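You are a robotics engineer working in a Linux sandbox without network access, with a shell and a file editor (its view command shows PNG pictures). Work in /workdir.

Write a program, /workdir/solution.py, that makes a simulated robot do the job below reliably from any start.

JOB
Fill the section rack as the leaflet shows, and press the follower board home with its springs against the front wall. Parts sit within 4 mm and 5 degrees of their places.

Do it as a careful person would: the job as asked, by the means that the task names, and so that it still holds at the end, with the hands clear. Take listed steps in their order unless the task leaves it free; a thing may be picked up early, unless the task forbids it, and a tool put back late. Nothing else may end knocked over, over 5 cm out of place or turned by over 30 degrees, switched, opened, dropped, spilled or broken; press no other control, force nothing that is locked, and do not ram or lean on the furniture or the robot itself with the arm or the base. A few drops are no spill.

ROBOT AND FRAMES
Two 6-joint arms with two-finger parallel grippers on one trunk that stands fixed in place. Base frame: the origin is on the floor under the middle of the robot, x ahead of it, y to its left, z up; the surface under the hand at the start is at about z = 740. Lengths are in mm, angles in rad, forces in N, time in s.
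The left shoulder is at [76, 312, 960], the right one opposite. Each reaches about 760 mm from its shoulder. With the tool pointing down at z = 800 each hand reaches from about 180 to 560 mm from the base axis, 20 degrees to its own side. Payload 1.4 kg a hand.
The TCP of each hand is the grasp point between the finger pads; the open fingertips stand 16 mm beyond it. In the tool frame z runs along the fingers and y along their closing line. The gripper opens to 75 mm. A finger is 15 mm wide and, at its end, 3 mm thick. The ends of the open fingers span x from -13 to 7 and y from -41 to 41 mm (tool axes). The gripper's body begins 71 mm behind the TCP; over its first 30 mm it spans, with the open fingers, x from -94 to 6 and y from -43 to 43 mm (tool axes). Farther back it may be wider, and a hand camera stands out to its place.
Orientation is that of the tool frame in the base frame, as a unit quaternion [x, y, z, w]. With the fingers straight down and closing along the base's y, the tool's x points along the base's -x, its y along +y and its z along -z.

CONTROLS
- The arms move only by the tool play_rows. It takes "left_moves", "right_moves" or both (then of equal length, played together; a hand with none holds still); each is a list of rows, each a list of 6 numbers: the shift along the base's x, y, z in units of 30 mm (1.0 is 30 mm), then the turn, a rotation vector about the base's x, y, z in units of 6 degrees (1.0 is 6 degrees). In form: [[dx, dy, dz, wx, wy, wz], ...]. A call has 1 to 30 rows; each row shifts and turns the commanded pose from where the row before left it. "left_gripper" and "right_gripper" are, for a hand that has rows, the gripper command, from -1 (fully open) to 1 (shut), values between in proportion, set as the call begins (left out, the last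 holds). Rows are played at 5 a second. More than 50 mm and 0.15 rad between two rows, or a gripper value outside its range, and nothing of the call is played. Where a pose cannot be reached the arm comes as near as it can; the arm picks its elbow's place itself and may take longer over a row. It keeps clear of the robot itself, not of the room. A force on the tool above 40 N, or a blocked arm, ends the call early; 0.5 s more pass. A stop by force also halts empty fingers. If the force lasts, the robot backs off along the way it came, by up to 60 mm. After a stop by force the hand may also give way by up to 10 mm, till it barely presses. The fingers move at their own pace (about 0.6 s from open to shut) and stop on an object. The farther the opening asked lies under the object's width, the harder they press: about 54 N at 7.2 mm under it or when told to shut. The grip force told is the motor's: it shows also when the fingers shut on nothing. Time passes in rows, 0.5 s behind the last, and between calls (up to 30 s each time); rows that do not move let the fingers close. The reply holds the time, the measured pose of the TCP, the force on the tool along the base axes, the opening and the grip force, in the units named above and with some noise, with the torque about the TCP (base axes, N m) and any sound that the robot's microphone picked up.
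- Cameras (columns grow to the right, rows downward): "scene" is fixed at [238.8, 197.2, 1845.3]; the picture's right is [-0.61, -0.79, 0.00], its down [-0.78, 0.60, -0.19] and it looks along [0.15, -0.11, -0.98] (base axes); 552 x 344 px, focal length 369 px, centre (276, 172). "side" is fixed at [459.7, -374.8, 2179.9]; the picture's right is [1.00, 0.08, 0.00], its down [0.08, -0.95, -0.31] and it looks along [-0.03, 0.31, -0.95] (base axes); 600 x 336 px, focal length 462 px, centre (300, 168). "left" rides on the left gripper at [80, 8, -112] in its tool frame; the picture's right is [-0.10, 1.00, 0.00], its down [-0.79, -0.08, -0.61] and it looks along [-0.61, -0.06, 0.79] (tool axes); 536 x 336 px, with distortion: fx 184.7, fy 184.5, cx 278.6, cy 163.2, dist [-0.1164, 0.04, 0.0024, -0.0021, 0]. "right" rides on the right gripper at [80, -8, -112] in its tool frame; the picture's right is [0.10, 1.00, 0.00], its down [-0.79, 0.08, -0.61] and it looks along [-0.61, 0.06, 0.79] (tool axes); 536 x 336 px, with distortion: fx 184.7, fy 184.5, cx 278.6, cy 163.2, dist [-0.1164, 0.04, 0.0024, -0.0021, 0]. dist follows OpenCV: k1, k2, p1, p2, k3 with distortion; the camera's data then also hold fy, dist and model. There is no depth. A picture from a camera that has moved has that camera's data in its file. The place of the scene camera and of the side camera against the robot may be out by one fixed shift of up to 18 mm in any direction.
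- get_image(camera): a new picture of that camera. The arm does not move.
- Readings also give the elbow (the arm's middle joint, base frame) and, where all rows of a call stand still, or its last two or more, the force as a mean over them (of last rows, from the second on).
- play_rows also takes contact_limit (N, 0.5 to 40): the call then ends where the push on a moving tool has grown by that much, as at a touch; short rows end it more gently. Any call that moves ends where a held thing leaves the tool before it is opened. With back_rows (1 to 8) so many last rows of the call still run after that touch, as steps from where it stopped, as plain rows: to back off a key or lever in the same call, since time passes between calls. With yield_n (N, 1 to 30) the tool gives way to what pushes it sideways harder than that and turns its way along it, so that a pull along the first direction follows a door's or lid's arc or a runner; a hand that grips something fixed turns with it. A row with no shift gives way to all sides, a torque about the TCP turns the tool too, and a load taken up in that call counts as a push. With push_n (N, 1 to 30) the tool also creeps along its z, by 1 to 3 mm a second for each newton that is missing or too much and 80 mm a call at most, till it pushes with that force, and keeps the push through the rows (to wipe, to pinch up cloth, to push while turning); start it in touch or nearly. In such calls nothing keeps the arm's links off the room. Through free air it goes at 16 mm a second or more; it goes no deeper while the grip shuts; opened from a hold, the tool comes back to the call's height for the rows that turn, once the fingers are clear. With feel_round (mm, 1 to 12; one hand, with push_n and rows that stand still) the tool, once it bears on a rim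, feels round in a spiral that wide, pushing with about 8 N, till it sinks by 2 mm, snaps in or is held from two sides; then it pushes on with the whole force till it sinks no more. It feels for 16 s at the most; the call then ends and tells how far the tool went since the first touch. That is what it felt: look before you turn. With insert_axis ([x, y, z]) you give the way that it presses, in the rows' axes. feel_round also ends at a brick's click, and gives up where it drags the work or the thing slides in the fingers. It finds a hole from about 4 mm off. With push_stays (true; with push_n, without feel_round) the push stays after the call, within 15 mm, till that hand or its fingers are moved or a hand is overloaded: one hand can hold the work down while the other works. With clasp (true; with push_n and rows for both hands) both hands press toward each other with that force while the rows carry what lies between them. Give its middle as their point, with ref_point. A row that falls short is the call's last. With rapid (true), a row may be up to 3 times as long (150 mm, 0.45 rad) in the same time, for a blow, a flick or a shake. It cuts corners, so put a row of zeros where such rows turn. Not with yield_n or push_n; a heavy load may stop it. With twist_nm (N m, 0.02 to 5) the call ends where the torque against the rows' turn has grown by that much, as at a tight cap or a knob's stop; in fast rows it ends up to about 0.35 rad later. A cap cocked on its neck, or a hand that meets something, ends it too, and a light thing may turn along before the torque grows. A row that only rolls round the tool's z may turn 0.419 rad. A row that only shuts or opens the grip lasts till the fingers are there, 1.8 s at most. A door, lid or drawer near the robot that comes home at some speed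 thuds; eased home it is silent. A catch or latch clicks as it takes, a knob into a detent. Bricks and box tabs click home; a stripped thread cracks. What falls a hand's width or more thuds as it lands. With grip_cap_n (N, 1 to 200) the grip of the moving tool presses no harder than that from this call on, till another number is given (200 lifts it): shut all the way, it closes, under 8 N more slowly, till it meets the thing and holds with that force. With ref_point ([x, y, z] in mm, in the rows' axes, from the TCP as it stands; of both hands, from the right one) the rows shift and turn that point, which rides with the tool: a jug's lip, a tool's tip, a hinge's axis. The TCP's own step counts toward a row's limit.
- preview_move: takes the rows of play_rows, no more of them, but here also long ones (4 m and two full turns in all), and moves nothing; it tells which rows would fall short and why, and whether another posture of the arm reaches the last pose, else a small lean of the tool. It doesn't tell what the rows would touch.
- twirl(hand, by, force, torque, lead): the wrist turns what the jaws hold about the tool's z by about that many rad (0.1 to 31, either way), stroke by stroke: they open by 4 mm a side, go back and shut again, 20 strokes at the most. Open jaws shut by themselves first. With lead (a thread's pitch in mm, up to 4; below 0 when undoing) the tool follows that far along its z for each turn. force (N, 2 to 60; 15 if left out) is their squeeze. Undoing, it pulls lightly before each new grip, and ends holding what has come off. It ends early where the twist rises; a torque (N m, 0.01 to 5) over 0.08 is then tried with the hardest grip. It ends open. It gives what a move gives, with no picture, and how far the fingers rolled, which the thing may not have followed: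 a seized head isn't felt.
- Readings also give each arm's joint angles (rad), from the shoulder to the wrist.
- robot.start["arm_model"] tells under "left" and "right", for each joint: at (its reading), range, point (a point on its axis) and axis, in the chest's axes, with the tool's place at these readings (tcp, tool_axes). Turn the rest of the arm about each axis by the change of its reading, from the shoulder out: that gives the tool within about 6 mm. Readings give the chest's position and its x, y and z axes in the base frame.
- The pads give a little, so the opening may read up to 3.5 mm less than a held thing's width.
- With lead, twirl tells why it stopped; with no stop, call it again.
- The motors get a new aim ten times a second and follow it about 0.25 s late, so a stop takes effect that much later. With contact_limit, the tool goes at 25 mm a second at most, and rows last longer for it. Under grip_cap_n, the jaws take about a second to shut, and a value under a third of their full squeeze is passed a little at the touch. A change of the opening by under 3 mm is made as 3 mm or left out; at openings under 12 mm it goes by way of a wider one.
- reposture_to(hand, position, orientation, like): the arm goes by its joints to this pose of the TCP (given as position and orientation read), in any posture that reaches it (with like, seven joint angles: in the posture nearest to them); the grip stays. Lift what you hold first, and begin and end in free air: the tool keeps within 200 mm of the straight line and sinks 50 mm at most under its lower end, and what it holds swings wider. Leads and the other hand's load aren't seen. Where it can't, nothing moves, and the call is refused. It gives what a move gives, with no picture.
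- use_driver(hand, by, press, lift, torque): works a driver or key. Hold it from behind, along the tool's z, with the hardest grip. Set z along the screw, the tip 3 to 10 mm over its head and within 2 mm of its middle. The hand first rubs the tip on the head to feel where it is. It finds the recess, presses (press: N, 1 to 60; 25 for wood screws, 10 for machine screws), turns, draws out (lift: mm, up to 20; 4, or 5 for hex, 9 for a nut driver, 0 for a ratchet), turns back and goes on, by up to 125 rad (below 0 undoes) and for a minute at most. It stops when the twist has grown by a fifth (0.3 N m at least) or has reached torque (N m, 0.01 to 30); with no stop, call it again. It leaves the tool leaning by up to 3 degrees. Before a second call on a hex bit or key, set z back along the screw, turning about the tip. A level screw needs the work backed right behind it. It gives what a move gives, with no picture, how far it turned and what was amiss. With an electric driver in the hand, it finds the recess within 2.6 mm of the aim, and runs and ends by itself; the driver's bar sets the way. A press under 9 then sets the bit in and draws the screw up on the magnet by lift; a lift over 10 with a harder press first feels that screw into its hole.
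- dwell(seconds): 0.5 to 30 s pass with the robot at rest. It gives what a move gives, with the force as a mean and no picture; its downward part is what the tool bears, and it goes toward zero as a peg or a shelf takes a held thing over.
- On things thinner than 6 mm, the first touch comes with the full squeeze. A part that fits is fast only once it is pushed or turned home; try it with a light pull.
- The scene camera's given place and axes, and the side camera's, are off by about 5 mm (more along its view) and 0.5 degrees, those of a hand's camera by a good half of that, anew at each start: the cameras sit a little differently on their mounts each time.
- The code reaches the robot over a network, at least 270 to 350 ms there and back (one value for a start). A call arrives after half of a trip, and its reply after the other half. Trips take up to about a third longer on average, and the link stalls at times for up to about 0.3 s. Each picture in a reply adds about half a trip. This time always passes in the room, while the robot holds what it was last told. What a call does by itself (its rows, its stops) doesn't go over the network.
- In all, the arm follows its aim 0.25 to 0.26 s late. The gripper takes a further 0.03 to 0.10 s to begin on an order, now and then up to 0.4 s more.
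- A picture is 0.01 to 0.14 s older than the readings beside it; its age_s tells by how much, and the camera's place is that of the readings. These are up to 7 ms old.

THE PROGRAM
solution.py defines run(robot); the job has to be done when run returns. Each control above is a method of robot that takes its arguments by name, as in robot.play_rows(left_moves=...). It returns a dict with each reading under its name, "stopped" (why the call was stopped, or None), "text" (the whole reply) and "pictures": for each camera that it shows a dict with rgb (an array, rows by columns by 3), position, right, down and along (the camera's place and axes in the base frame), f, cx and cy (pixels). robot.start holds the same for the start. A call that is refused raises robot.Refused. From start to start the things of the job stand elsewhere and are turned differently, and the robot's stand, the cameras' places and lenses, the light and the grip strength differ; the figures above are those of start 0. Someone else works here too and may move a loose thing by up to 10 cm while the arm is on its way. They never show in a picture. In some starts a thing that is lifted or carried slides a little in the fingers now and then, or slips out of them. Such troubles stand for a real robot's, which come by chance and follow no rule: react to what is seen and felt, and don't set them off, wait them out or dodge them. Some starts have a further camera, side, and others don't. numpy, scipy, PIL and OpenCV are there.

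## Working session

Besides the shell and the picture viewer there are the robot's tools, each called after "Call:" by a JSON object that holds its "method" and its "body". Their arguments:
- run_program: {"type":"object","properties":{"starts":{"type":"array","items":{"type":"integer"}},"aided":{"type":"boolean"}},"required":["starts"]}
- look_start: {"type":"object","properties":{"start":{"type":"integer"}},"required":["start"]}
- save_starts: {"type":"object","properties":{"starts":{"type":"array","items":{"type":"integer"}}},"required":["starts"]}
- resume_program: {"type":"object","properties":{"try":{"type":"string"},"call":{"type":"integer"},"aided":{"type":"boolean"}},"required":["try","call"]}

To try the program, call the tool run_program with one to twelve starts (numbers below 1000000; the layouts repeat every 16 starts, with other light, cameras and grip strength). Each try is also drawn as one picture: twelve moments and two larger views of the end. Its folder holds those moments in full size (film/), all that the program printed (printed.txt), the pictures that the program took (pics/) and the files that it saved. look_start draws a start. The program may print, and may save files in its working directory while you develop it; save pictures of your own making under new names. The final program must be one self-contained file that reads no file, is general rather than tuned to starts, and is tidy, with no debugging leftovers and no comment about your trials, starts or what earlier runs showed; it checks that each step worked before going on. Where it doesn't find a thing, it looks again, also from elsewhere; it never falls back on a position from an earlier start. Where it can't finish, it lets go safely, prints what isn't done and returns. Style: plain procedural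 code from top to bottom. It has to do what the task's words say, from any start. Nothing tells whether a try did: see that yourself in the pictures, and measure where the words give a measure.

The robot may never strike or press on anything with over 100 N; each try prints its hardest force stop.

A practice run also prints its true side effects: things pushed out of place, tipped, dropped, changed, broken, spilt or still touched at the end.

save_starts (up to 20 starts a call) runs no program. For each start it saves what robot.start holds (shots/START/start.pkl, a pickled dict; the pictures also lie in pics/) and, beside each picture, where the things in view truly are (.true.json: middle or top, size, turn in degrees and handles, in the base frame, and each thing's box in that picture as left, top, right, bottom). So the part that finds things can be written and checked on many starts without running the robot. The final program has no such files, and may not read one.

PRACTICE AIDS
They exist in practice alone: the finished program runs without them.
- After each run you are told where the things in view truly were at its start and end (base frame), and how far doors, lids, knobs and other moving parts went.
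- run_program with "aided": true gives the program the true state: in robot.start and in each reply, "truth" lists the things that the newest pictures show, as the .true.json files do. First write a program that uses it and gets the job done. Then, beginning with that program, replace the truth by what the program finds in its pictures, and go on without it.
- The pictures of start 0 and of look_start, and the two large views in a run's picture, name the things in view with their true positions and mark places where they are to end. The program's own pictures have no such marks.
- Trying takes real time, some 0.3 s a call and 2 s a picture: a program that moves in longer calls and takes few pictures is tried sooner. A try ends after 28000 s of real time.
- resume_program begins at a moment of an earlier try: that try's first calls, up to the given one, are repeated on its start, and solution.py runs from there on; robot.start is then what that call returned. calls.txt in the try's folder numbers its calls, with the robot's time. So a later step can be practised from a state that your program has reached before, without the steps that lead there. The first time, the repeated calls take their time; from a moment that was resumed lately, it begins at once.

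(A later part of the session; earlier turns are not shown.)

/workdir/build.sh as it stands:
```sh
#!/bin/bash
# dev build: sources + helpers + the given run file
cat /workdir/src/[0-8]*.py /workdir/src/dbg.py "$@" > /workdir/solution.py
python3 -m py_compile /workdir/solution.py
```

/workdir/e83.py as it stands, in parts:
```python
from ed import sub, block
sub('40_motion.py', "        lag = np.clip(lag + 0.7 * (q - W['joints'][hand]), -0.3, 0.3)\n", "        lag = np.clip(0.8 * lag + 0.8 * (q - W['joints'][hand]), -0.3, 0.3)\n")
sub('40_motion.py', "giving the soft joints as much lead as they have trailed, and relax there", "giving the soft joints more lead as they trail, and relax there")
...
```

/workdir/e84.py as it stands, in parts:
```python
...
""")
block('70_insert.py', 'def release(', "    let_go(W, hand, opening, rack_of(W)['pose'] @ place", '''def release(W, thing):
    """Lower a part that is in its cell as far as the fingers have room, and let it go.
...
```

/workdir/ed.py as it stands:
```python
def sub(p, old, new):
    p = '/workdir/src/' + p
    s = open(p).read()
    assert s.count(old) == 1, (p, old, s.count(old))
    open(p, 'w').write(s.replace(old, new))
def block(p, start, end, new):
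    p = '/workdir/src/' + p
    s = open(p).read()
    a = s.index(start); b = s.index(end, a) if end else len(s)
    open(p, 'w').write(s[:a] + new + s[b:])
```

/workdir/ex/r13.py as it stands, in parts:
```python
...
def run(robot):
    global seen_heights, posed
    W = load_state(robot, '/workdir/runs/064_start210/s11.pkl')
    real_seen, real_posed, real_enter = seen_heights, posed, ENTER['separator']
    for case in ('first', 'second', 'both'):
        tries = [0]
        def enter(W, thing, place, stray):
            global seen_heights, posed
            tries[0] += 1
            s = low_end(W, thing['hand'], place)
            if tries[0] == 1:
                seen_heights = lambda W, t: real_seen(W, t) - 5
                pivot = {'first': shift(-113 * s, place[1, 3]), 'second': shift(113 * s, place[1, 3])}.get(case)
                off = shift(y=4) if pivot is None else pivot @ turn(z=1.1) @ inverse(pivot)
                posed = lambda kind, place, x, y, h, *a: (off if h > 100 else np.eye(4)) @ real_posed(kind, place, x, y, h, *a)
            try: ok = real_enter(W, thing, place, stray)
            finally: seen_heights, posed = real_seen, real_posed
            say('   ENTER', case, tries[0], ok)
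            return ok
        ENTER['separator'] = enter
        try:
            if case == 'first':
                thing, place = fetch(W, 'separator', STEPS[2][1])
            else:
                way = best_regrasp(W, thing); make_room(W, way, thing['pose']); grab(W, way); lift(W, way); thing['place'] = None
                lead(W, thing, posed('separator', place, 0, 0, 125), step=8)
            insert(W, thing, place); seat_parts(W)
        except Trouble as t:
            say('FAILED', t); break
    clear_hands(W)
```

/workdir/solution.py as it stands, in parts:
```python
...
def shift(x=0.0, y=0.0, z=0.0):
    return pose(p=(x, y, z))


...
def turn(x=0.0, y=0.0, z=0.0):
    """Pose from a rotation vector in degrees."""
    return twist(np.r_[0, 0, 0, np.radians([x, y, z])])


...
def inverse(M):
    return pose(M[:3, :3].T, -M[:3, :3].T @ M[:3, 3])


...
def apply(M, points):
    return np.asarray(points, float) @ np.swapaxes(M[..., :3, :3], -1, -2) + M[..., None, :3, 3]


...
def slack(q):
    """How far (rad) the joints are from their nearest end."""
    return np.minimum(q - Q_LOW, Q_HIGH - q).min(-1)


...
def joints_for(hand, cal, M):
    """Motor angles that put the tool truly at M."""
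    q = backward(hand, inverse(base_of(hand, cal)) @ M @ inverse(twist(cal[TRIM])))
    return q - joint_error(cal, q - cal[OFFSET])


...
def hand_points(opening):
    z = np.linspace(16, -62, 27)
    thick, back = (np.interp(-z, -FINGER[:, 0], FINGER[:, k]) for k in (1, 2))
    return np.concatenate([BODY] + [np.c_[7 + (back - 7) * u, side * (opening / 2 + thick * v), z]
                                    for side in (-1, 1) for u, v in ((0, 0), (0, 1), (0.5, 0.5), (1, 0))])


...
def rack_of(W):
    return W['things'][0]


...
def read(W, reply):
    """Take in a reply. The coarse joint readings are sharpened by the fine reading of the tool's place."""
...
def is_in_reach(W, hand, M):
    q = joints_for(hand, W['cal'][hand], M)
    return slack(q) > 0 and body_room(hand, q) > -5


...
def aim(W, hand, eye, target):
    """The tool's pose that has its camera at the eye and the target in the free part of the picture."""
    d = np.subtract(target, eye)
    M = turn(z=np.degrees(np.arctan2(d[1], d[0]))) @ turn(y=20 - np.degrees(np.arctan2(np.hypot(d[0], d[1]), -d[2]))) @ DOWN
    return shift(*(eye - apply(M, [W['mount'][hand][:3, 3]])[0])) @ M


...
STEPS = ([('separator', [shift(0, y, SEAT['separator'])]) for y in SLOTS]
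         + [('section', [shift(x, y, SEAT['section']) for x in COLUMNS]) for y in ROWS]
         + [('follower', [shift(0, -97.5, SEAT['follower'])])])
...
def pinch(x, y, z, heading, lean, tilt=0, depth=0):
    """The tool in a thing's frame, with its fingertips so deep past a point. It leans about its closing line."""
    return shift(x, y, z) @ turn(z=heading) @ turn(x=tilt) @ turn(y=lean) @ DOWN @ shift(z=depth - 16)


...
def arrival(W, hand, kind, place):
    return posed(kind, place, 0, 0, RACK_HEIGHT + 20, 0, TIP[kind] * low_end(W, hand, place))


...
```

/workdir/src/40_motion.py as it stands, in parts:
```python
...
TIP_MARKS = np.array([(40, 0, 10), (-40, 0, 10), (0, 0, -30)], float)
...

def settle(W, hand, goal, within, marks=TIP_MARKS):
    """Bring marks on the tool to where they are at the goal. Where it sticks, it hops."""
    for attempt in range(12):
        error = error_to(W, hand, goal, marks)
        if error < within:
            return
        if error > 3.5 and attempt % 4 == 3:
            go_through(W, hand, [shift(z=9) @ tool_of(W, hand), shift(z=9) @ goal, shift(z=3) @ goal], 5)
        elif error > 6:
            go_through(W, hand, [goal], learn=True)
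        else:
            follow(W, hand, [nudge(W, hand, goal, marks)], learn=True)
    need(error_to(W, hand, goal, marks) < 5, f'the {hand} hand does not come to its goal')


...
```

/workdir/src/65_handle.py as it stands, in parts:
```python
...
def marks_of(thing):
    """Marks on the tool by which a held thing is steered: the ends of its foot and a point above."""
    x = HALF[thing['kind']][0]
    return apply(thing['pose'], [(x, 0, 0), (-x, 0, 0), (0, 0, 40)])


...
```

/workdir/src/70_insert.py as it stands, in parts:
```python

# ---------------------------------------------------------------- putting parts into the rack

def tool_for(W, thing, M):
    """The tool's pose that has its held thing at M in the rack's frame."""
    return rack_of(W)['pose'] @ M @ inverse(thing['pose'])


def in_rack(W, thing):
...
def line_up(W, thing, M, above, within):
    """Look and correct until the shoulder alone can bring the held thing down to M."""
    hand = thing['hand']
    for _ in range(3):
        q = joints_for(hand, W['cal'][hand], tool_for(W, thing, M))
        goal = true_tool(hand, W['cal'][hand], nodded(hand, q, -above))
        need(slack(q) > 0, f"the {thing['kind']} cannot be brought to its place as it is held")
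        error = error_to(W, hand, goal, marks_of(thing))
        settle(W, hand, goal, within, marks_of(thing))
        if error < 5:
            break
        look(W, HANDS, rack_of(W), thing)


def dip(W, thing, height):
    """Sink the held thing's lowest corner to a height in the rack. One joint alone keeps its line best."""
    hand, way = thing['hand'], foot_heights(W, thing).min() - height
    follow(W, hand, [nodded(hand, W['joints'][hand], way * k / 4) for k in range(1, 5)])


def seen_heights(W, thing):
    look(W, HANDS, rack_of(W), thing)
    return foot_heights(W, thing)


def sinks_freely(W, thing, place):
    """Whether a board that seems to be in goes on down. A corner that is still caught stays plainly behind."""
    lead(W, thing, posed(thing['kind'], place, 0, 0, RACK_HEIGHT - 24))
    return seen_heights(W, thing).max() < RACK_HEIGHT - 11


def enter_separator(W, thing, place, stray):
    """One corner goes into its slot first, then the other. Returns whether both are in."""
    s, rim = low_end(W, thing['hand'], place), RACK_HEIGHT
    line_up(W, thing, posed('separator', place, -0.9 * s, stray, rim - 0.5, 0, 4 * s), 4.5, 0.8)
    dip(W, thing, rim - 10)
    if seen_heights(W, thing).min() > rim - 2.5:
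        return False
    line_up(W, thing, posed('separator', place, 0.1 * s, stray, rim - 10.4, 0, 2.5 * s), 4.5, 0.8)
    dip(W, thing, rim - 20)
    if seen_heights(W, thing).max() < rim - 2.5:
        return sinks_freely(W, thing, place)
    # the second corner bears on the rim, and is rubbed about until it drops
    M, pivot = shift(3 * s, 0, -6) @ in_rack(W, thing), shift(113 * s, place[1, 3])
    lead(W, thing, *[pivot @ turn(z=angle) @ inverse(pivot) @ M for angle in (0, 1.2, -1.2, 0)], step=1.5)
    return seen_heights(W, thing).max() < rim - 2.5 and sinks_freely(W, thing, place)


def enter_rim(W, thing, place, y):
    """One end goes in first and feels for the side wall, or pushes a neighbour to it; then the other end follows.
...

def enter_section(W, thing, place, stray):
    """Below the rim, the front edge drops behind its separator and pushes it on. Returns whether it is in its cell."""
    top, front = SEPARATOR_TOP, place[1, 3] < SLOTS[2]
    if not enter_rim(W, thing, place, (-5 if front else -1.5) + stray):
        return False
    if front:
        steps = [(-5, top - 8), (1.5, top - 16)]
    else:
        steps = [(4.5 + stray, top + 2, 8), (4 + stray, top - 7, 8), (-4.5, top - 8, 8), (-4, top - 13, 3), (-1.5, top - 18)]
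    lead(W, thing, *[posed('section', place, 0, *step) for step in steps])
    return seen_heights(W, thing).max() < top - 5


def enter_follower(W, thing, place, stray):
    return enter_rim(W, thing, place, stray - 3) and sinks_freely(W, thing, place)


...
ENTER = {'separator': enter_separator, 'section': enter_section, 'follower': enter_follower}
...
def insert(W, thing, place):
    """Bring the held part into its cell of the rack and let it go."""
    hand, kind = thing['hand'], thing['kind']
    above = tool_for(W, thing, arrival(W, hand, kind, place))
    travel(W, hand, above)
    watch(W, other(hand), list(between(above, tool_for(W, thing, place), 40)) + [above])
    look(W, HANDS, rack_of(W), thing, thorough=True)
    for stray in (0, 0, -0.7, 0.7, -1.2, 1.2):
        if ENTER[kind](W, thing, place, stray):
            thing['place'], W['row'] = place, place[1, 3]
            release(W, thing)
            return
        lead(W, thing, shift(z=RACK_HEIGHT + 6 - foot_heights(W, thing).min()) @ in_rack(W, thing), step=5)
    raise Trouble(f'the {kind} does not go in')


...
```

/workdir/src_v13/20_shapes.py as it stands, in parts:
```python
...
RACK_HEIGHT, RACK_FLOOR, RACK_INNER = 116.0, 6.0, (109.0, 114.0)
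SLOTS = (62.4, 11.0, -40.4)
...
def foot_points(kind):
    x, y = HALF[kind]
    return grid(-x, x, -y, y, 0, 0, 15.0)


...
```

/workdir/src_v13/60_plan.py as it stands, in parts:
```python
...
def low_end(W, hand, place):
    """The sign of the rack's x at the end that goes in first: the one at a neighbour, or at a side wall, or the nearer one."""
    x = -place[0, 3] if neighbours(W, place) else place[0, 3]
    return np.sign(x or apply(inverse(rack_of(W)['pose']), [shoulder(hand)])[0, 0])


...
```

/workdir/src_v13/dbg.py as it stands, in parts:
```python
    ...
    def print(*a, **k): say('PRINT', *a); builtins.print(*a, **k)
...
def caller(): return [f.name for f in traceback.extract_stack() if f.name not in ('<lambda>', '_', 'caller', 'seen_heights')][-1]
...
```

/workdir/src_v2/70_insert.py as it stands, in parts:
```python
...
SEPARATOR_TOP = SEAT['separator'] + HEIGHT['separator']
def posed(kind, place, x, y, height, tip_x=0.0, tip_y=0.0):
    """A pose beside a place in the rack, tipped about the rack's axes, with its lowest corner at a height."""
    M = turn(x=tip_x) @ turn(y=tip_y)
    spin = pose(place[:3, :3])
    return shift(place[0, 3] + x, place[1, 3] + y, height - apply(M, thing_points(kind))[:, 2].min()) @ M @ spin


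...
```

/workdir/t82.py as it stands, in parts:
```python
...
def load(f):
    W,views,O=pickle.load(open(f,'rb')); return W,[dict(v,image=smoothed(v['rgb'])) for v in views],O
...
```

```bash
cd /workdir && python3 - <<'E'
from ed import *
block('70_insert.py', "def enter_separator(", "    dip(W, thing, rim - 20)", '''def enter_separator(W, thing, place, attempt):
    """One corner goes in first and is pushed to its slot's end, from further off with each attempt; then the other follows.

    Returns whether both are in."""
    s, rim, y, more = low_end(W, thing['hand'], place), RACK_HEIGHT, STRAYS[attempt], min(attempt, 3)
    line_up(W, thing, posed('separator', place, -(1.4 + 0.8 * more) * s, y, rim - 0.5, 0, 4 * s), 4.5, 0.8)
    dip(W, thing, rim - 10)
    if seen_heights(W, thing).min() > rim - 2.5:
        return False
    line_up(W, thing, posed('separator', place, (1.1 + 1.4 * more) * s, y, rim - 10.4, 0, 2.5 * s), 4.5, 0.8)
''')
sub('70_insert.py', '''def enter_section(W, thing, place, stray):''', '''def enter_section(W, thing, place, attempt):''')
sub('70_insert.py', '''    top, front = SEPARATOR_TOP, place[1, 3] < SLOTS[2]
''', '''    top, front, stray = SEPARATOR_TOP, place[1, 3] < SLOTS[2], STRAYS[attempt]
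''')
sub('70_insert.py', '''def enter_follower(W, thing, place, stray):
    return enter_rim(W, thing, place, stray - 3)''', '''def enter_follower(W, thing, place, attempt):
    return enter_rim(W, thing, place, STRAYS[attempt] - 3)''')
sub('70_insert.py', '''    for stray in (0, 0, -0.7, 0.7, -1.2, 1.2):
        if ENTER[kind](W, thing, place, stray):''', '''    for attempt in range(len(STRAYS)):
        if ENTER[kind](W, thing, place, attempt):''')
sub('70_insert.py', '''putting parts into the rack

''', '''putting parts into the rack

# How far across its row each attempt aims beside a part's place.
STRAYS = (0, 0, 0, -0.7, 0.7, -1.2, 1.2)


''')
E
./build.sh ex/r13.py
```

```text
(no output)
```

Call:
{"method": "resume_program", "body": {"try": "064_start210", "call": 251, "aided": true}}

```text
start 210: the program ran to its end; ended at 1182 s after 259 calls; force stops 0; side effects: none; picture: runs/066_start210/film.png
truly, at the start (base frame, mm): section rack middle [481.0, 37.0, 798.0], turned -99.0 degrees; separator middle [475.0, 439.0, 792.0], turned 0.0 degrees; separator middle [475.0, 406.0, 792.0], turned 0.0 degrees; separator middle [475.0, 371.0, 792.0], turned 0.0 degrees; comb section middle [603.0, 273.0, 794.0], turned -66.0 degrees; comb section middle [621.0, -177.0, 794.0], turned -118.0 degrees; comb section middle [497.0, 266.0, 794.0], turned -93.0 degrees; comb section middle [517.0, -205.0, 794.0], turned -86.0 degrees; comb section middle [397.0, 265.0, 794.0], turned -80.0 degrees; comb section middle [443.0, -215.0, 794.0], turned -95.0 degrees; comb section middle [306.0, 277.0, 794.0], turned -79.0 degrees; comb section middle [303.0, -189.0, 794.0], turned -70.0 degrees; sprung follower board middle [475.0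, -304.0, 802.0], turned -180.0 degrees
truly, at the end (base frame, mm): section rack middle [388.0, 46.0, 798.0], turned -105.0 degrees; separator middle [352.0, 64.0, 840.0], turned -105.0 degrees; separator middle [399.0, 43.0, 800.0], turned -105.0 degrees; separator middle [448.0, 29.0, 800.0], turned -105.0 degrees; comb section middle [603.0, 273.0, 794.0], turned -66.0 degrees; comb section middle [621.0, -177.0, 794.0], turned -118.0 degrees; comb section middle [497.0, 266.0, 794.0], turned -93.0 degrees; comb section middle [517.0, -205.0, 794.0], turned -86.0 degrees; comb section middle [397.0, 265.0, 794.0], turned -80.0 degrees; comb section middle [443.0, -215.0, 794.0], turned -95.0 degrees; comb section middle [306.0, 277.0, 794.0], turned -79.0 degrees; comb section middle [303.0, -189.0, 794.0], turned -70.0 degrees; sprung follower board middle [475.0, -304.0, 802.0], turned -180.0 degrees
```

```bash
cd /workdir && cat runs/066_start210/out.txt | cut -c1-200
```

```text
STATE s1 t 631.7 calls 0
-- separator 12 at [478. 438.] left cost 0.0 G [ 0.3  0.  82.5] [180.   5. 180.] -> [  0. -40.] 0 t 636.8
    1 grab      81 c [-400.8  -21.9   52. ] z 7.8..8.2 rot [ -0.5   0.6 -74.8] T [-400.9  -18.4   52. ] tilt 1 foot 8 R 389 47 -105
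      grip 1.1
    2 lift      94 c [-403.3  -20.1   77.8] z 32.1..35.5 rot [ -0.5   1.6 -75.2] T [-402.4  -16.7   78. ] tilt 1 foot 33 R 389 47 -105
    3 insert    71/80 c [ -1.6 -42.6 188.2] z 135.1..153.5 rot [-0.1 -4.7 -0.6] T [  1.  -42.2 188. ] tilt 4 foot 136 R 389 47 -105
    4 line_up   74/79 c [ -1.6 -41.6 170.5] z 119.1..134.0 rot [ 0.4 -3.8  1.2] T [ -0.  -42.4 171. ] tilt 3 foot 121 R 389 47 -105
      lined     c [ -1.  -41.6 171.1] z 118.9..135.5 rot [ 0.3 -4.2  1.2] q3 80
    5 enter_sep 73/81 c [ -3.2 -42.4 164.4] z 113.7..127.2 rot [-0.5 -3.4  1.2] T [  1.2 -43.2 166. ] tilt 3 foot 116 R 389 47 -105
      lined     c [ -2.4 -41.2 159.4] z 111.0..119.9 rot [-0.4 -2.3  1. ] q3 80
    6 enter_sep 73/75 c [ -6.9 -40.9 145.8] z 90.2..113.9 rot [-1.7  6.   0.6] T [ -1.2 -41.7 149. ] tilt 6 foot 94 R 389 47 -105
    7 sinks_fre 73/77 c [ -7.3 -42.6 149.6] z 95.9..115.7 rot [0.8 5.  0.6] T [ -1.9 -43.  150. ] tilt 5 foot 96 R 389 47 -105
   ENTER first 1 False
    8 line_up   73/77 c [  1.2 -39.6 170. ] z 117.9..134.3 rot [ 0.9 -4.2  0.3] T [  3.6 -40.4 172. ] tilt 4 foot 121 R 389 47 -105
      lined     c [ -0.4 -40.2 171.5] z 119.6..135.7 rot [ 1.  -4.1 -0.2] q3 87
    9 enter_sep 72/70 c [  0.3 -42.1 157.4] z 107.4..119.5 rot [-1.  -3.1 -0.2] T [  2.2 -42.9 160. ] tilt 3 foot 110 R 389 47 -105
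   10 line_up   74/74 c [ -4.7 -38.8 159.2] z 109.1..121.4 rot [-0.5 -3.1  0. ] T [ -3.  -39.1 161. ] tilt 3 foot 112 R 389 47 -105
      lined     c [ -4.5 -39.1 159.2] z 109.6..120.9 rot [-0.4 -2.9 -0. ] q3 87
   11 enter_sep 74/67 c [ -3.5 -39.2 146.4] z 96.8..108.2 rot [-2.  -2.9 -0.1] T [ -1.8 -39.8 148. ] tilt 3 foot 100 R 389 47 -105
   12 sinks_fre 73/75 c [ -0.5 -39.4 135.2] z 90.7..91.6 rot [-0.1 -0.2 -0. ] T [  0.4 -40.3 137. ] tilt 1 foot 91 R 389 47 -105
   ENTER first 2 True
      let go c [ -0.9 -40.1  60.5] z 15.8..17.2 rot [ 0.1  0.4 -0.1] open 12
   13 seat_part 73/90 c [ -0.3 -40.2  62.9] z 18.4..19.4 rot [-0.1 -0.3 -0.1] T [  0.4 -40.3  60. ] tilt 0 foot 16 R 389 47 -105
-- separator 12 at [353.  56.] left cost 2.2 G [-25.    0.   82.5] [ -0.   0. 180.] -> [0. 0.] 0 t 790.5
   14 grab      94 c [ -0.3 -40.3  62.9] z 18.3..19.4 rot [-0.1 -0.3 -0.1] T [  0.4 -40.3  60. ] tilt 0 foot 16 R 389 47 -105
      grip 1.1
   15 lift      85 c [  0.4 -40.   89.3] z 44.9..45.7 rot [-0.3 -0.2 -0.2] T [  0.7 -41.2  87. ] tilt 0 foot 43 R 389 47 -105
   16 insert    73/78 c [ -4.5 -41.7 185.6] z 133.2..150.3 rot [-0.1 -4.3 -0.4] T [ -3.4 -41.3 184. ] tilt 4 foot 133 R 389 47 -105
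   17 line_up   73/76 c [ -1.3 -37.5 170.2] z 119.3..133.3 rot [ 0.6 -3.5  1. ] T [ -0.1 -38.3 170. ] tilt 4 foot 119 R 389 47 -105
      lined     c [ -1.5 -37.1 171.5] z 119.1..136.2 rot [ 0.6 -4.3  1. ] q3 91
   18 enter_sep 73/77 c [  0.  -37.7 158.3] z 107.0..121.7 rot [-1.2 -3.7  1. ] T [ -0.1 -38.3 159. ] tilt 4 foot 108 R 389 47 -105
      lined     c [ -2.4 -37.  159.6] z 110.5..120.8 rot [-0.6 -2.6  1. ] q3 91
   19 enter_sep 73/78 c [ -2.  -37.1 153.3] z 101.7..117.1 rot [-1.6 -3.9  1.2] T [ -2.3 -37.9 154. ] tilt 3 foot 104 R 389 47 -105
   20 sinks_fre 71/72 c [  7.  -36.  151.6] z 100.3..115.1 rot [ 1.5 -3.7  0.1] T [  7.6 -36.3 153. ] tilt 5 foot 100 R 389 47 -105
   ENTER second 1 False
   21 line_up   72/76 c [ -0.3 -39.7 171.7] z 118.9..136.8 rot [ 0.6 -4.5 -0.1] T [ -0.8 -39.6 172. ] tilt 5 foot 120 R 389 47 -105
      lined     c [ -0.9 -39.7 171.8] z 119.4..136.5 rot [ 0.6 -4.3 -0.2] q3 90
   22 enter_sep 74/74 c [  0.6 -40.6 159.8] z 109.6..122.1 rot [-1.  -3.2 -0.2] T [ -1.5 -40.8 161. ] tilt 4 foot 109 R 389 47 -105
   23 line_up   75/77 c [ -1.3 -39.3 160.5] z 109.7..123.6 rot [-1.  -3.5  0. ] T [ -3.9 -39.4 161. ] tilt 4 foot 110 R 389 47 -105
      lined     c [ -7.4 -39.3 160.7] z 113.4..119.9 rot [ 0.3 -1.6  0.1] q3 91
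   24 enter_sep 73/72 c [ -5.7 -38.5 149.8] z 101.4..110.4 rot [-1.4  2.3 -0.2] T [ -8.3 -38.5 150. ] tilt 5 foot 96 R 389 47 -105
   25 sinks_fre 72/73 c [ -4.3 -38.1 148.1] z 101.1..107.2 rot [1.3 1.5 0.4] T [ -8.3 -38.5 148. ] tilt 7 foot 92 R 389 47 -105
   ENTER second 2 False
   26 line_up   74/71 c [ -8.9 -39.5 169.6] z 125.5..125.7 rot [ 0.8 -0.  -0.1] T [ -3.9 -39.4 171. ] tilt 2 foot 125 R 389 47 -105
   27 line_up   74/70 c [  0.9 -40.3 171.5] z 120.3..135.0 rot [ 0.5 -3.7 -0.1] T [  5.8 -40.9 174. ] tilt 3 foot 123 R 389 47 -105
      lined     c [ -0.1 -39.7 171.8] z 120.3..135.5 rot [ 0.5 -3.9  0. ] q3 94
   28 enter_sep 74/75 c [  0.3 -42.6 154.1] z 102.6..117.8 rot [-2.8 -3.8  0.1] T [  4.4 -43.3 155. ] tilt 4 foot 105 R 389 47 -105
   29 line_up   71/72 c [ -5.2 -39.4 158.7] z 111.3..118.2 rot [ 0.7 -1.7  0.2] T [ -2.5 -41.  160. ] tilt 2 foot 113 R 389 47 -105
      lined     c [ -5.7 -39.6 158.9] z 109.8..120.0 rot [ 0.5 -2.6  0.1] q3 96
   30 enter_sep 73/83 c [ -4.7 -39.5 143.5] z 93.5..105.7 rot [-1.7 -3.1  0.1] T [ -1.8 -39.8 144. ] tilt 2 foot 95 R 389 47 -105
   31 sinks_fre 73/84 c [ -1.5 -39.8 134.5] z 90.1..90.8 rot [-0.1  0.2 -0.1] T [  1.7 -41.  135. ] tilt 1 foot 88 R 389 47 -105
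   ENTER second 3 True
      let go c [ -0.6 -40.2  59. ] z 15.0..15.1 rot [-0.3 -0.   0.1] open 12
   32 seat_part 72/90 c [ -0.2 -40.2  62.5] z 18.1..18.8 rot [-0.2 -0.2  0. ] T [  1.4 -40.   60. ] tilt 0 foot 16 R 388 46 -105
-- separator 12 at [352.  55.] left cost 2.2 G [25.3  0.  82.5] [180.   5. 180.] -> [0. 0.] 0 t 1055.4
   33 grab      85 c [ -0.4 -40.2  62.9] z 18.2..19.6 rot [-0.1 -0.4 -0. ] T [  1.4 -40.   60. ] tilt 0 foot 16 R 388 46 -105
      grip 1.1
   34 lift      94 c [ -0.1 -39.4  87.2] z 42.0..44.5 rot [-0.1 -0.6 -0.2] T [  1.4 -40.   85. ] tilt 0 foot 41 R 388 46 -105
   35 insert    68/72 c [  0.3 -41.  179.5] z 124.1..147.4 rot [-0.1 -5.9  0.4] T [ -1.5 -40.8 182. ] tilt 4 foot 132 R 388 46 -105
   36 line_up   70/71 c [ -1.1 -37.  170.6] z 121.4..132.0 rot [ 1.1 -2.7 -0.3] T [ -1.3 -37.6 174. ] tilt 2 foot 126 R 388 46 -105
      lined     c [ -1.8 -35.6 172.2] z 119.3..137.3 rot [ 0.7 -4.6 -0.2] q3 73
   37 enter_sep 71/73 c [ -3.8 -36.4 161.8] z 110.6..125.1 rot [-0.6 -3.7  0.1] T [ -3.8 -36.2 165. ] tilt 3 foot 116 R 388 46 -105
      lined     c [ -3.  -35.4 159.4] z 110.3..120.6 rot [-0.2 -2.6 -0.1] q3 73
   38 enter_sep 69/75 c [ -5.6 -35.7 151.8] z 107.3..108.3 rot [-1.4  0.2 -0.3] T [ -5.  -35.5 155. ] tilt 3 foot 106 R 388 46 -105
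   39 sinks_fre 71/70 c [ -3.6 -37.5 145.1] z 95.1..107.2 rot [ 1.2  3.1 -0.3] T [ -3.5 -37.2 148. ] tilt 7 foot 92 R 388 46 -105
   ENTER both 1 True
      let go c [  5.5 -38.   74.5] z 29.3..31.7 rot [ 1.  -0.6 -0.5] open 12
TROUBLE the separator is not where it should be in run>seat_parts>look
   40 seat_part 70/27 c [ -0.  -40.4  60. ] z 16.0..16.0 rot [-0.  0. -0.] T [ -8.1 -39.4 100. ] tilt 34 foot 0 R 388 46 -105
FAILED the separator is not where it should be
STATE s2 t 1163.8 calls 255
```

```bash
cd /workdir && cat > t92.py <<'E'
import glob,re,sys,numpy as np
np.set_printoptions(suppress=True,linewidth=200,precision=1)
R=[]
for f in glob.glob('/workdir/runs/%s*/out.txt'%sys.argv[1]):
    if '065' in f or '066' in f: continue
    for l in open(f,errors='ignore'):
        m=re.match(r'-- separator .*\] (left|right) cost',l)
        if m: hand=m[1]
        m=re.match(r'\s+(\d+) enter_sep \S+ c \[(.*?)\] z (\S+)\.\.(\S+) rot \[(.*?)\] T \[(.*?)\] tilt (\d+) foot (\d+) R (\S+) (\S+) (\S+)',l)
        if m:
            c=np.array(m[2].split(),float); T=np.array(m[6].split(),float); rx,ry,a=map(float,m.groups()[8:]); a=np.radians(a)
            e=np.array([max(rx-200,190)-rx, 260*(-1 if hand=='left' else 1)])
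            lat=abs(e@[-np.sin(a),np.cos(a)]-T[1])
            R.append((lat,c[0]-T[0],c[2]-T[2],float(m[3])-float(m[8]),c[1]-T[1]))
R=np.array(R)
for a,b in ((0,100),(100,125),(125,150),(150,175),(175,200),(200,240),(240,400)):
    k=(R[:,0]>=a)&(R[:,0]<b)
    if k.any(): print(a,b,k.sum(),'median|err| x z foot y',np.median(np.abs(R[k,1:]),0),'90%',np.percentile(np.abs(R[k,1:]),90,axis=0))
E
python3 t92.py '0[4-6]'; python3 t92.py '0[5-6]'
```

```text
0 100 7 median|err| x z foot y [1.9 0.2 1.6 0.1] 90% [4.4 2.8 5.  0.5]
100 125 39 median|err| x z foot y [1.1 1.1 3.  0.5] 90% [2.5 1.8 4.1 1.1]
125 150 101 median|err| x z foot y [0.8 0.6 2.  0.4] 90% [2.3 1.4 3.  0.9]
150 175 85 median|err| x z foot y [0.9 0.5 1.2 0.6] 90% [2.2 2.1 2.4 1.4]
175 200 138 median|err| x z foot y [0.7 0.5 1.3 0.4] 90% [2.  1.6 2.2 1.3]
200 240 192 median|err| x z foot y [0.4 0.5 0.6 0.4] 90% [1.3 1.  1.6 1.1]
240 400 209 median|err| x z foot y [0.5 0.4 0.5 0.4] 90% [1.  0.8 1.3 0.9]
0 100 7 median|err| x z foot y [1.9 0.2 1.6 0.1] 90% [4.4 2.8 5.  0.5]
100 125 21 median|err| x z foot y [1.7 1.1 3.  0.4] 90% [2.7 1.8 3.6 1.2]
125 150 62 median|err| x z foot y [0.6 0.8 2.  0.4] 90% [1.7 1.3 3.4 0.9]
150 175 40 median|err| x z foot y [0.5 0.5 1.1 0.5] 90% [1.1 1.1 2.4 1. ]
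175 200 68 median|err| x z foot y [0.6 0.4 1.2 0.4] 90% [1.4 1.  2.  0.9]
200 240 97 median|err| x z foot y [0.4 0.4 0.6 0.3] 90% [0.9 0.9 1.4 0.9]
240 400 128 median|err| x z foot y [0.5 0.4 0.6 0.4] 90% [1.2 0.8 1.2 0.9]
```

```bash
cd /workdir && ./build.sh && cat > t93.py <<'E'
import os; os.environ['OFFLINE']='1'
exec(open('solution.py').read())
W=pickle.load(open('runs/064_start210/s11.pkl','rb'))
for rack in (rack_of(W)['pose'], shift(400,150,740)@turn(z=-86), shift(400,-60,740)@turn(z=-96)):
  middle=apply(rack,[(0,0,130)])[0]; print(middle)
  busy=rack@arrival(W,'left','separator',STEPS[2][1][0])@pinch(0,0,86.5,180,5,0,20)
  room=cKDTree(apply(busy,hand_points(2)))
  for z in (1060,1020):
    for dx in (-230,-200,60,100,140,180):
        out=[]
        for aside in (180,220,260,300,350):
            eye=np.array((max(middle[0]+dx,160),middle[1]-aside,z)); g=aim(W,'right',eye,middle); q=joints_for('right',W['cal']['right'],g)
            lat=abs(apply(inverse(rack),[eye])[0,1]+40.4)
            out.append('%s lat %3.0f slack %4.0f room %3.0f low %3.0f'%('ok' if is_in_reach(W,'right',g) else '--',lat,np.degrees(slack(q)),room.query(apply(g,hand_points(75)))[0].min(),apply(g,hand_points(75))[:,2].min()))
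        print(z,'%4d'%dx,' | '.join(out))
E
python3 t93.py
```

```text
[392.08  45.86 870.16]
1060 -230 ok lat 133 slack   43 room  18 low 1003 | ok lat 122 slack   43 room  49 low 1008 | ok lat 111 slack   42 room  83 low 1013 | ok lat 100 slack   38 room 120 low 1018 | ok lat  87 slack   29 room 167 low 1022
1060 -200 ok lat 104 slack   43 room   7 low 997 | ok lat  93 slack   44 room  27 low 1004 | ok lat  82 slack   43 room  64 low 1010 | ok lat  72 slack   39 room 103 low 1015 | ok lat  58 slack   30 room 153 low 1021
1060   60 ok lat 146 slack    5 room   1 low 976 | ok lat 157 slack    7 room   7 low 987 | ok lat 168 slack    6 room  30 low 997 | ok lat 179 slack    3 room  72 low 1005 | -- lat 192 slack   -4 room 126 low 1014
1060  100 -- lat 185 slack  -11 room   3 low 981 | -- lat 196 slack   -8 room  14 low 991 | -- lat 207 slack   -9 room  49 low 1000 | -- lat 217 slack  -12 room  89 low 1007 | -- lat 231 slack  -18 room 141 low 1016
1060  140 -- lat 223 slack  -60 room  19 low 987 | -- lat 234 slack  -60 room  42 low 995 | -- lat 245 slack  -60 room  75 low 1003 | -- lat 256 slack  -60 room 112 low 1010 | -- lat 269 slack  -60 room 160 low 1018
1060  180 -- lat 262 slack  -60 room  53 low 994 | -- lat 273 slack  -60 room  77 low 1001 | -- lat 284 slack  -60 room 106 low 1007 | -- lat 294 slack  -60 room 139 low 1013 | -- lat 308 slack  -60 room 183 low 1020
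1020 -230 ok lat 133 slack   52 room  23 low 977 | ok lat 122 slack   46 room  53 low 981 | ok lat 111 slack   42 room  87 low 982 | ok lat 100 slack   39 room 124 low 982 | ok lat  87 slack   38 room 171 low 982
1020 -200 ok lat 104 slack   55 room   6 low 972 | ok lat  93 slack   49 room  32 low 978 | ok lat  82 slack   45 room  68 low 982 | ok lat  71 slack   42 room 107 low 982 | ok lat  58 slack   40 room 157 low 982
1020   60 ok lat 147 slack   15 room   2 low 950 | ok lat 157 slack   16 room   6 low 962 | ok lat 168 slack   14 room  34 low 971 | ok lat 179 slack   10 room  77 low 979 | ok lat 192 slack    2 room 130 low 982
1020  100 -- lat 185 slack   -0 room   5 low 955 | ok lat 196 slack    0 room  16 low 965 | -- lat 207 slack   -1 room  55 low 974 | -- lat 217 slack   -5 room  94 low 981 | -- lat 231 slack  -12 room 145 low 982
1020  140 -- lat 224 slack  -60 room  23 low 962 | -- lat 234 slack  -60 room  48 low 970 | -- lat 245 slack  -60 room  81 low 977 | -- lat 256 slack  -60 room 117 low 982 | -- lat 269 slack  -60 room 165 low 982
1020  180 -- lat 262 slack  -60 room  59 low 969 | -- lat 273 slack  -60 room  83 low 975 | -- lat 284 slack  -60 room 112 low 981 | -- lat 294 slack  -60 room 145 low 982 | -- lat 308 slack  -60 room 188 low 982
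[400. 150. 870.]
1060 -230 ok lat 202 slack   42 room  20 low 1002 | ok lat 204 slack   46 room  47 low 1008 | ok lat 207 slack   48 room  78 low 1013 | ok lat 210 slack   49 room 113 low 1018 | ok lat 213 slack   46 room 158 low 1022
1060 -200 ok lat 172 slack   41 room   4 low 997 | ok lat 174 slack   46 room  23 low 1004 | ok lat 177 slack   48 room  57 low 1010 | ok lat 180 slack   49 room  94 low 1015 | ok lat 184 slack   46 room 141 low 1021
1060   60 -- lat  88 slack  -60 room   2 low 976 | -- lat  85 slack  -60 room   5 low 987 | ok lat  82 slack    4 room  19 low 997 | ok lat  79 slack    8 room  62 low 1005 | ok lat  76 slack    7 room 117 low 1014
1060  100 -- lat 128 slack  -60 room   1 low 981 | -- lat 125 slack  -60 room   8 low 991 | -- lat 122 slack  -60 room  36 low 1000 | -- lat 119 slack  -60 room  77 low 1007 | -- lat 116 slack  -12 room 129 low 1016
1060  140 -- lat 168 slack  -60 room   5 low 987 | -- lat 165 slack  -60 room  23 low 995 | -- lat 162 slack  -60 room  58 low 1003 | -- lat 159 slack  -60 room  96 low 1010 | -- lat 156 slack  -60 room 146 low 1018
1060  180 -- lat 207 slack  -60 room  28 low 994 | -- lat 205 slack  -60 room  55 low 1001 | -- lat 202 slack  -60 room  87 low 1007 | -- lat 199 slack  -60 room 121 low 1013 | -- lat 196 slack  -60 room 167 low 1020
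1020 -230 ok lat 202 slack   56 room  24 low 977 | ok lat 204 slack   60 room  52 low 981 | ok lat 207 slack   54 room  83 low 982 | ok lat 210 slack   47 room 117 low 982 | ok lat 213 slack   42 room 162 low 982
1020 -200 ok lat 172 slack   56 room   6 low 972 | ok lat 174 slack   60 room  28 low 978 | ok lat 177 slack   57 room  61 low 982 | ok lat 180 slack   50 room  98 low 982 | ok lat 184 slack   45 room 145 low 982
1020   60 -- lat  88 slack  -60 room   3 low 950 | ok lat  85 slack   14 room   3 low 962 | ok lat  82 slack   19 room  24 low 971 | ok lat  79 slack   20 room  66 low 979 | ok lat  76 slack   17 room 121 low 982
1020  100 -- lat 128 slack  -60 room   2 low 955 | -- lat 125 slack  -60 room   6 low 965 | -- lat 122 slack   -3 room  40 low 974 | ok lat 119 slack    1 room  81 low 981 | -- lat 116 slack   -0 room 133 low 982
1020  140 -- lat 168 slack  -60 room   7 low 962 | -- lat 165 slack  -60 room  27 low 970 | -- lat 162 slack  -60 room  63 low 977 | -- lat 159 slack  -60 room 101 low 982 | -- lat 156 slack  -60 room 150 low 982
1020  180 -- lat 207 slack  -60 room  32 low 969 | -- lat 205 slack  -60 room  60 low 975 | -- lat 202 slack  -60 room  91 low 981 | -- lat 199 slack  -60 room 126 low 982 | -- lat 196 slack  -60 room 171 low 982
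[400. -60. 870.]
1060 -230 ok lat 170 slack   38 room  17 low 1002 | ok lat 165 slack   35 room  47 low 1008 | ok lat 161 slack   29 room  79 low 1013 | ok lat 157 slack   19 room 115 low 1018 | ok lat 152 slack    1 room 161 low 1022
1060 -200 ok lat 140 slack   39 room   5 low 997 | ok lat 136 slack   36 room  24 low 1004 | ok lat 131 slack   30 room  59 low 1010 | ok lat 127 slack   21 room  97 low 1015 | ok lat 122 slack    5 room 146 low 1021
1060   60 ok lat 119 slack    4 room   3 low 976 | ok lat 123 slack    1 room   5 low 987 | -- lat 127 slack   -4 room  23 low 997 | -- lat 131 slack  -11 room  66 low 1005 | -- lat 137 slack  -21 room 120 low 1014
1060  100 -- lat 159 slack   -9 room   3 low 981 | -- lat 163 slack  -13 room   8 low 991 | -- lat 167 slack  -18 room  42 low 1000 | -- lat 171 slack  -25 room  82 low 1007 | -- lat 176 slack  -60 room 134 low 1016
1060  140 -- lat 198 slack  -60 room   9 low 987 | -- lat 203 slack  -60 room  32 low 995 | -- lat 207 slack  -60 room  66 low 1003 | -- lat 211 slack  -60 room 104 low 1010 | -- lat 216 slack  -60 room 152 low 1018
1060  180 -- lat 238 slack  -60 room  40 low 994 | -- lat 242 slack  -60 room  65 low 1001 | -- lat 247 slack  -60 room  96 low 1007 | -- lat 251 slack  -60 room 130 low 1013 | -- lat 256 slack  -60 room 175 low 1020
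1020 -230 ok lat 170 slack   42 room  22 low 977 | ok lat 165 slack   40 room  51 low 981 | ok lat 161 slack   38 room  83 low 982 | ok lat 157 slack   26 room 119 low 982 | ok lat 152 slack    5 room 165 low 982
1020 -200 ok lat 140 slack   46 room   6 low 972 | ok lat 136 slack   43 room  28 low 978 | ok lat 131 slack   40 room  63 low 982 | ok lat 127 slack   29 room 101 low 982 | ok lat 122 slack   10 room 150 low 982
1020   60 ok lat 119 slack   10 room   4 low 950 | ok lat 123 slack    6 room   3 low 962 | ok lat 127 slack    1 room  28 low 971 | -- lat 131 slack   -6 room  71 low 979 | -- lat 137 slack  -17 room 125 low 982
1020  100 -- lat 159 slack   -4 room   4 low 955 | -- lat 163 slack   -8 room   8 low 965 | -- lat 167 slack  -14 room  46 low 974 | -- lat 171 slack  -21 room  87 low 981 | -- lat 176 slack  -32 room 138 low 982
1020  140 -- lat 198 slack  -25 room  11 low 962 | -- lat 203 slack  -30 room  36 low 970 | -- lat 207 slack  -60 room  71 low 977 | -- lat 211 slack  -60 room 108 low 982 | -- lat 216 slack  -60 room 156 low 982
1020  180 -- lat 238 slack  -60 room  45 low 969 | -- lat 242 slack  -60 room  70 low 975 | -- lat 247 slack  -60 room 101 low 981 | -- lat 251 slack  -60 room 134 low 982 | -- lat 256 slack  -60 room 179 low 982
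```

```bash
cd /workdir && python3 - <<'E'
from ed import *
sub('70_insert.py', "max() < RACK_HEIGHT - 11", "max() < RACK_HEIGHT - 17")
sub('70_insert.py', "(1.1 + 1.4 * more) * s", "(0.6 + 1.3 * more) * s")
sub('40_motion.py', '''def settle(W, hand, goal, within, marks=TIP_MARKS):
    """Bring marks on the tool to where they are at the goal. Where it sticks, it hops."""''', '''def settle(W, hand, goal, within, marks=TIP_MARKS, hops=True):
    """Bring marks on the tool to where they are at the goal. Where it sticks, it may hop."""''')
sub('40_motion.py', "if error > 3.5 and attempt % 4 == 3:", "if hops and error > 3.5 and attempt % 4 == 3:")
sub('70_insert.py', '''    hand = thing['hand']
    for _ in range(3):
        q = joints_for''', '''    hand, is_out = thing['hand'], apply(M, foot_points(thing['kind']))[:, 2].min() + above > RACK_HEIGHT
    for _ in range(3):
        q = joints_for''')
sub('70_insert.py', "settle(W, hand, goal, within, marks_of(thing))", "settle(W, hand, goal, within, marks_of(thing), hops=is_out)")
E
python3 - <<'E'
s=open('/workdir/ex/r13.py').read()
s=s.replace("seen_heights = lambda W, t: real_seen(W, t) - 5","seen_heights = lambda W, t: real_seen(W, t) - 5 * (caller() != 'sinks_freely')")
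s=s.replace("for case in ('first', 'second', 'both'):","for n, case in enumerate(('both', 'second', 'first', 'none', 'both', 'none', 'second', 'none')):")
s=s.replace("if tries[0] == 1:","if tries[0] == 1 and case != 'none':").replace("if case == 'first':\n                thing, place","if n == 0:\n                thing, place")
open('/workdir/ex/r13.py','w').write(s)
E
./build.sh ex/r13.py
```

```text
(no output)
```

Call:
{"method": "resume_program", "body": {"try": "064_start210", "call": 251, "aided": true}}

```text
start 210: the program ran to its end; ended at 1908 s after 634 calls; force stops 0; side effects: none; picture: runs/067_start210/film.png
truly, at the start (base frame, mm): section rack middle [481.0, 37.0, 798.0], turned -99.0 degrees; separator middle [475.0, 439.0, 792.0], turned 0.0 degrees; separator middle [475.0, 406.0, 792.0], turned 0.0 degrees; separator middle [475.0, 371.0, 792.0], turned 0.0 degrees; comb section middle [603.0, 273.0, 794.0], turned -66.0 degrees; comb section middle [621.0, -177.0, 794.0], turned -118.0 degrees; comb section middle [497.0, 266.0, 794.0], turned -93.0 degrees; comb section middle [517.0, -205.0, 794.0], turned -86.0 degrees; comb section middle [397.0, 265.0, 794.0], turned -80.0 degrees; comb section middle [443.0, -215.0, 794.0], turned -95.0 degrees; comb section middle [306.0, 277.0, 794.0], turned -79.0 degrees; comb section middle [303.0, -189.0, 794.0], turned -70.0 degrees; sprung follower board middle [475.0, -304.0, 802.0], turned -180.0 degrees
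truly, at the end (base frame, mm): section rack middle [389.0, 46.0, 798.0], turned -105.0 degrees; separator middle [350.0, 57.0, 800.0], turned -105.0 degrees; separator middle [400.0, 43.0, 800.0], turned -105.0 degrees; separator middle [449.0, 29.0, 800.0], turned -105.0 degrees; comb section middle [603.0, 273.0, 794.0], turned -66.0 degrees; comb section middle [621.0, -177.0, 794.0], turned -118.0 degrees; comb section middle [497.0, 266.0, 794.0], turned -93.0 degrees; comb section middle [517.0, -205.0, 794.0], turned -86.0 degrees; comb section middle [397.0, 265.0, 794.0], turned -80.0 degrees; comb section middle [443.0, -215.0, 794.0], turned -95.0 degrees; comb section middle [306.0, 277.0, 794.0], turned -79.0 degrees; comb section middle [303.0, -189.0, 794.0], turned -70.0 degrees; sprung follower board middle [475.0, -304.0, 802.0], turned -180.0 degrees
```

```bash
cd /workdir && grep "ENTER\|sinks\|FAILED\|TROUBLE\|seat_part" runs/067_start210/out.txt | cut -c1-170
```

```text
    7 sinks_fre 73/71 c [ -2.4 -36.8 158. ] z 111.4..116.6 rot [ 2.2 -1.3  0.1] T [ -0.3 -37.4 160. ] tilt 2 foot 116 R 389 47 -105
   ENTER both 1 False
   12 sinks_fre 73/77 c [ -1.4 -40.4 135.4] z 90.2..92.7 rot [ 0.1 -0.6  0.1] T [ -0.5 -40.5 136. ] tilt 1 foot 90 R 389 47 -105
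   ENTER both 2 True
   13 seat_part 73/78 c [ -0.2 -40.5  63. ] z 18.6..19.5 rot [-0.1 -0.2  0. ] T [  0.7 -41.2  60. ] tilt 0 foot 16 R 389 47 -105
   20 sinks_fre 71/82 c [ -6.2 -37.6 141.6] z 78.7..117.7 rot [ 0.5 -9.9  1. ] T [ -3.2 -38.1 143. ] tilt 9 foot 83 R 389 47 -105
   ENTER second 1 False
   25 sinks_fre 71/85 c [ -2.3 -40.3 135.3] z 90.5..92.1 rot [0.  0.4 0. ] T [  1.4 -40.  136. ] tilt 1 foot 91 R 389 47 -105
   ENTER second 2 True
   26 seat_part 76/75 c [ -0.1 -40.7  62.8] z 18.4..19.2 rot [-0.  -0.2  0. ] T [  0.4 -40.3  60. ] tilt 0 foot 16 R 389 47 -105
   33 sinks_fre 72/72 c [ -7.7 -41.7 147.3] z 90.2..117.0 rot [0.2 6.8 0.8] T [ -3.2 -42.3 147. ] tilt 7 foot 89 R 389 47 -105
   ENTER first 1 False
   38 sinks_fre 72/67 c [ -1.2 -40.2 137. ] z 92.2..93.9 rot [ 0.2 -0.4  0.1] T [ -0.5 -40.5 139. ] tilt 0 foot 95 R 389 47 -105
   ENTER first 2 True
   39 seat_part 73/85 c [ -0.3 -39.9  61.9] z 17.3..18.4 rot [-0.1 -0.3 -0. ] T [  1.4 -40.   60. ] tilt 0 foot 16 R 389 47 -105
   46 sinks_fre 69/75 c [ -4.1 -40.3 149. ] z 101.1..109.0 rot [ 0.5 -2.   0.1] T [ -0.5 -40.5 152. ] tilt 4 foot 99 R 389 47 -105
   ENTER none 1 False
   51 sinks_fre 70/83 c [ -0.4 -39.7 136.8] z 90.5..95.2 rot [ 0.1 -1.2 -0.2] T [ -0.8 -39.6 139. ] tilt 0 foot 94 R 389 47 -105
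   ENTER none 2 True
   52 seat_part 76/69 c [ -0.1 -40.4  62.2] z 18.0..18.3 rot [-0.  -0.1  0. ] T [  0.4 -40.3  60. ] tilt 0 foot 16 R 389 47 -105
   60 sinks_fre 74/60 c [  3.2 -36.8 146.3] z 100.7..103.9 rot [ 1.7  0.8 -0.4] T [ -1.3 -37.6 147. ] tilt 7 foot 90 R 389 47 -105
   ENTER both 1 False
   67 sinks_fre 73/67 c [  6.1 -38.3 150.8] z 99.6..114.2 rot [ 1.3 -3.7 -0.5] T [  9.1 -37.9 153. ] tilt 4 foot 103 R 389 47 -105
   ENTER both 2 False
   72 sinks_fre 74/73 c [ -0.4 -40.4 135.1] z 89.5..92.8 rot [ 0.2 -0.8  0.2] T [  1.7 -41.  137. ] tilt 1 foot 92 R 389 47 -105
   ENTER both 3 True
   73 seat_part 75/88 c [ -0.1 -40.   62.6] z 18.3..18.9 rot [-0.2 -0.1  0. ] T [  0.4 -40.3  60. ] tilt 0 foot 16 R 389 46 -105
   80 sinks_fre 72/74 c [ -0.3 -40.1 135.3] z 90.5..92.0 rot [ 0.2 -0.4  0.1] T [  1.7 -41.  136. ] tilt 1 foot 90 R 389 46 -105
   ENTER none 1 True
   81 seat_part 74/78 c [  0.  -40.6  62.7] z 18.6..18.8 rot [-0. -0.  0.] T [  0.4 -40.3  60. ] tilt 0 foot 16 R 389 46 -105
   88 sinks_fre 73/76 c [ -1.  -38.3 146.3] z 89.6..115.5 rot [ 1.  -6.6  0.8] T [ -2.  -38.8 148. ] tilt 6 foot 93 R 389 46 -105
   ENTER second 1 False
   92 sinks_fre 72/77 c [  1.4 -40.  136. ] z 89.9..94.1 rot [ 0.2 -1.1 -0.1] T [ -0.5 -40.5 137. ] tilt 0 foot 92 R 389 46 -105
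   ENTER second 2 True
   93 seat_part 77/69 c [  0.1 -40.3  63.7] z 19.5..19.9 rot [-0.   0.1 -0. ] T [ -0.5 -40.5  60. ] tilt 0 foot 16 R 389 46 -105
TROUBLE the separator is not where it should be in run>grab>look
FAILED the separator is not where it should be
```

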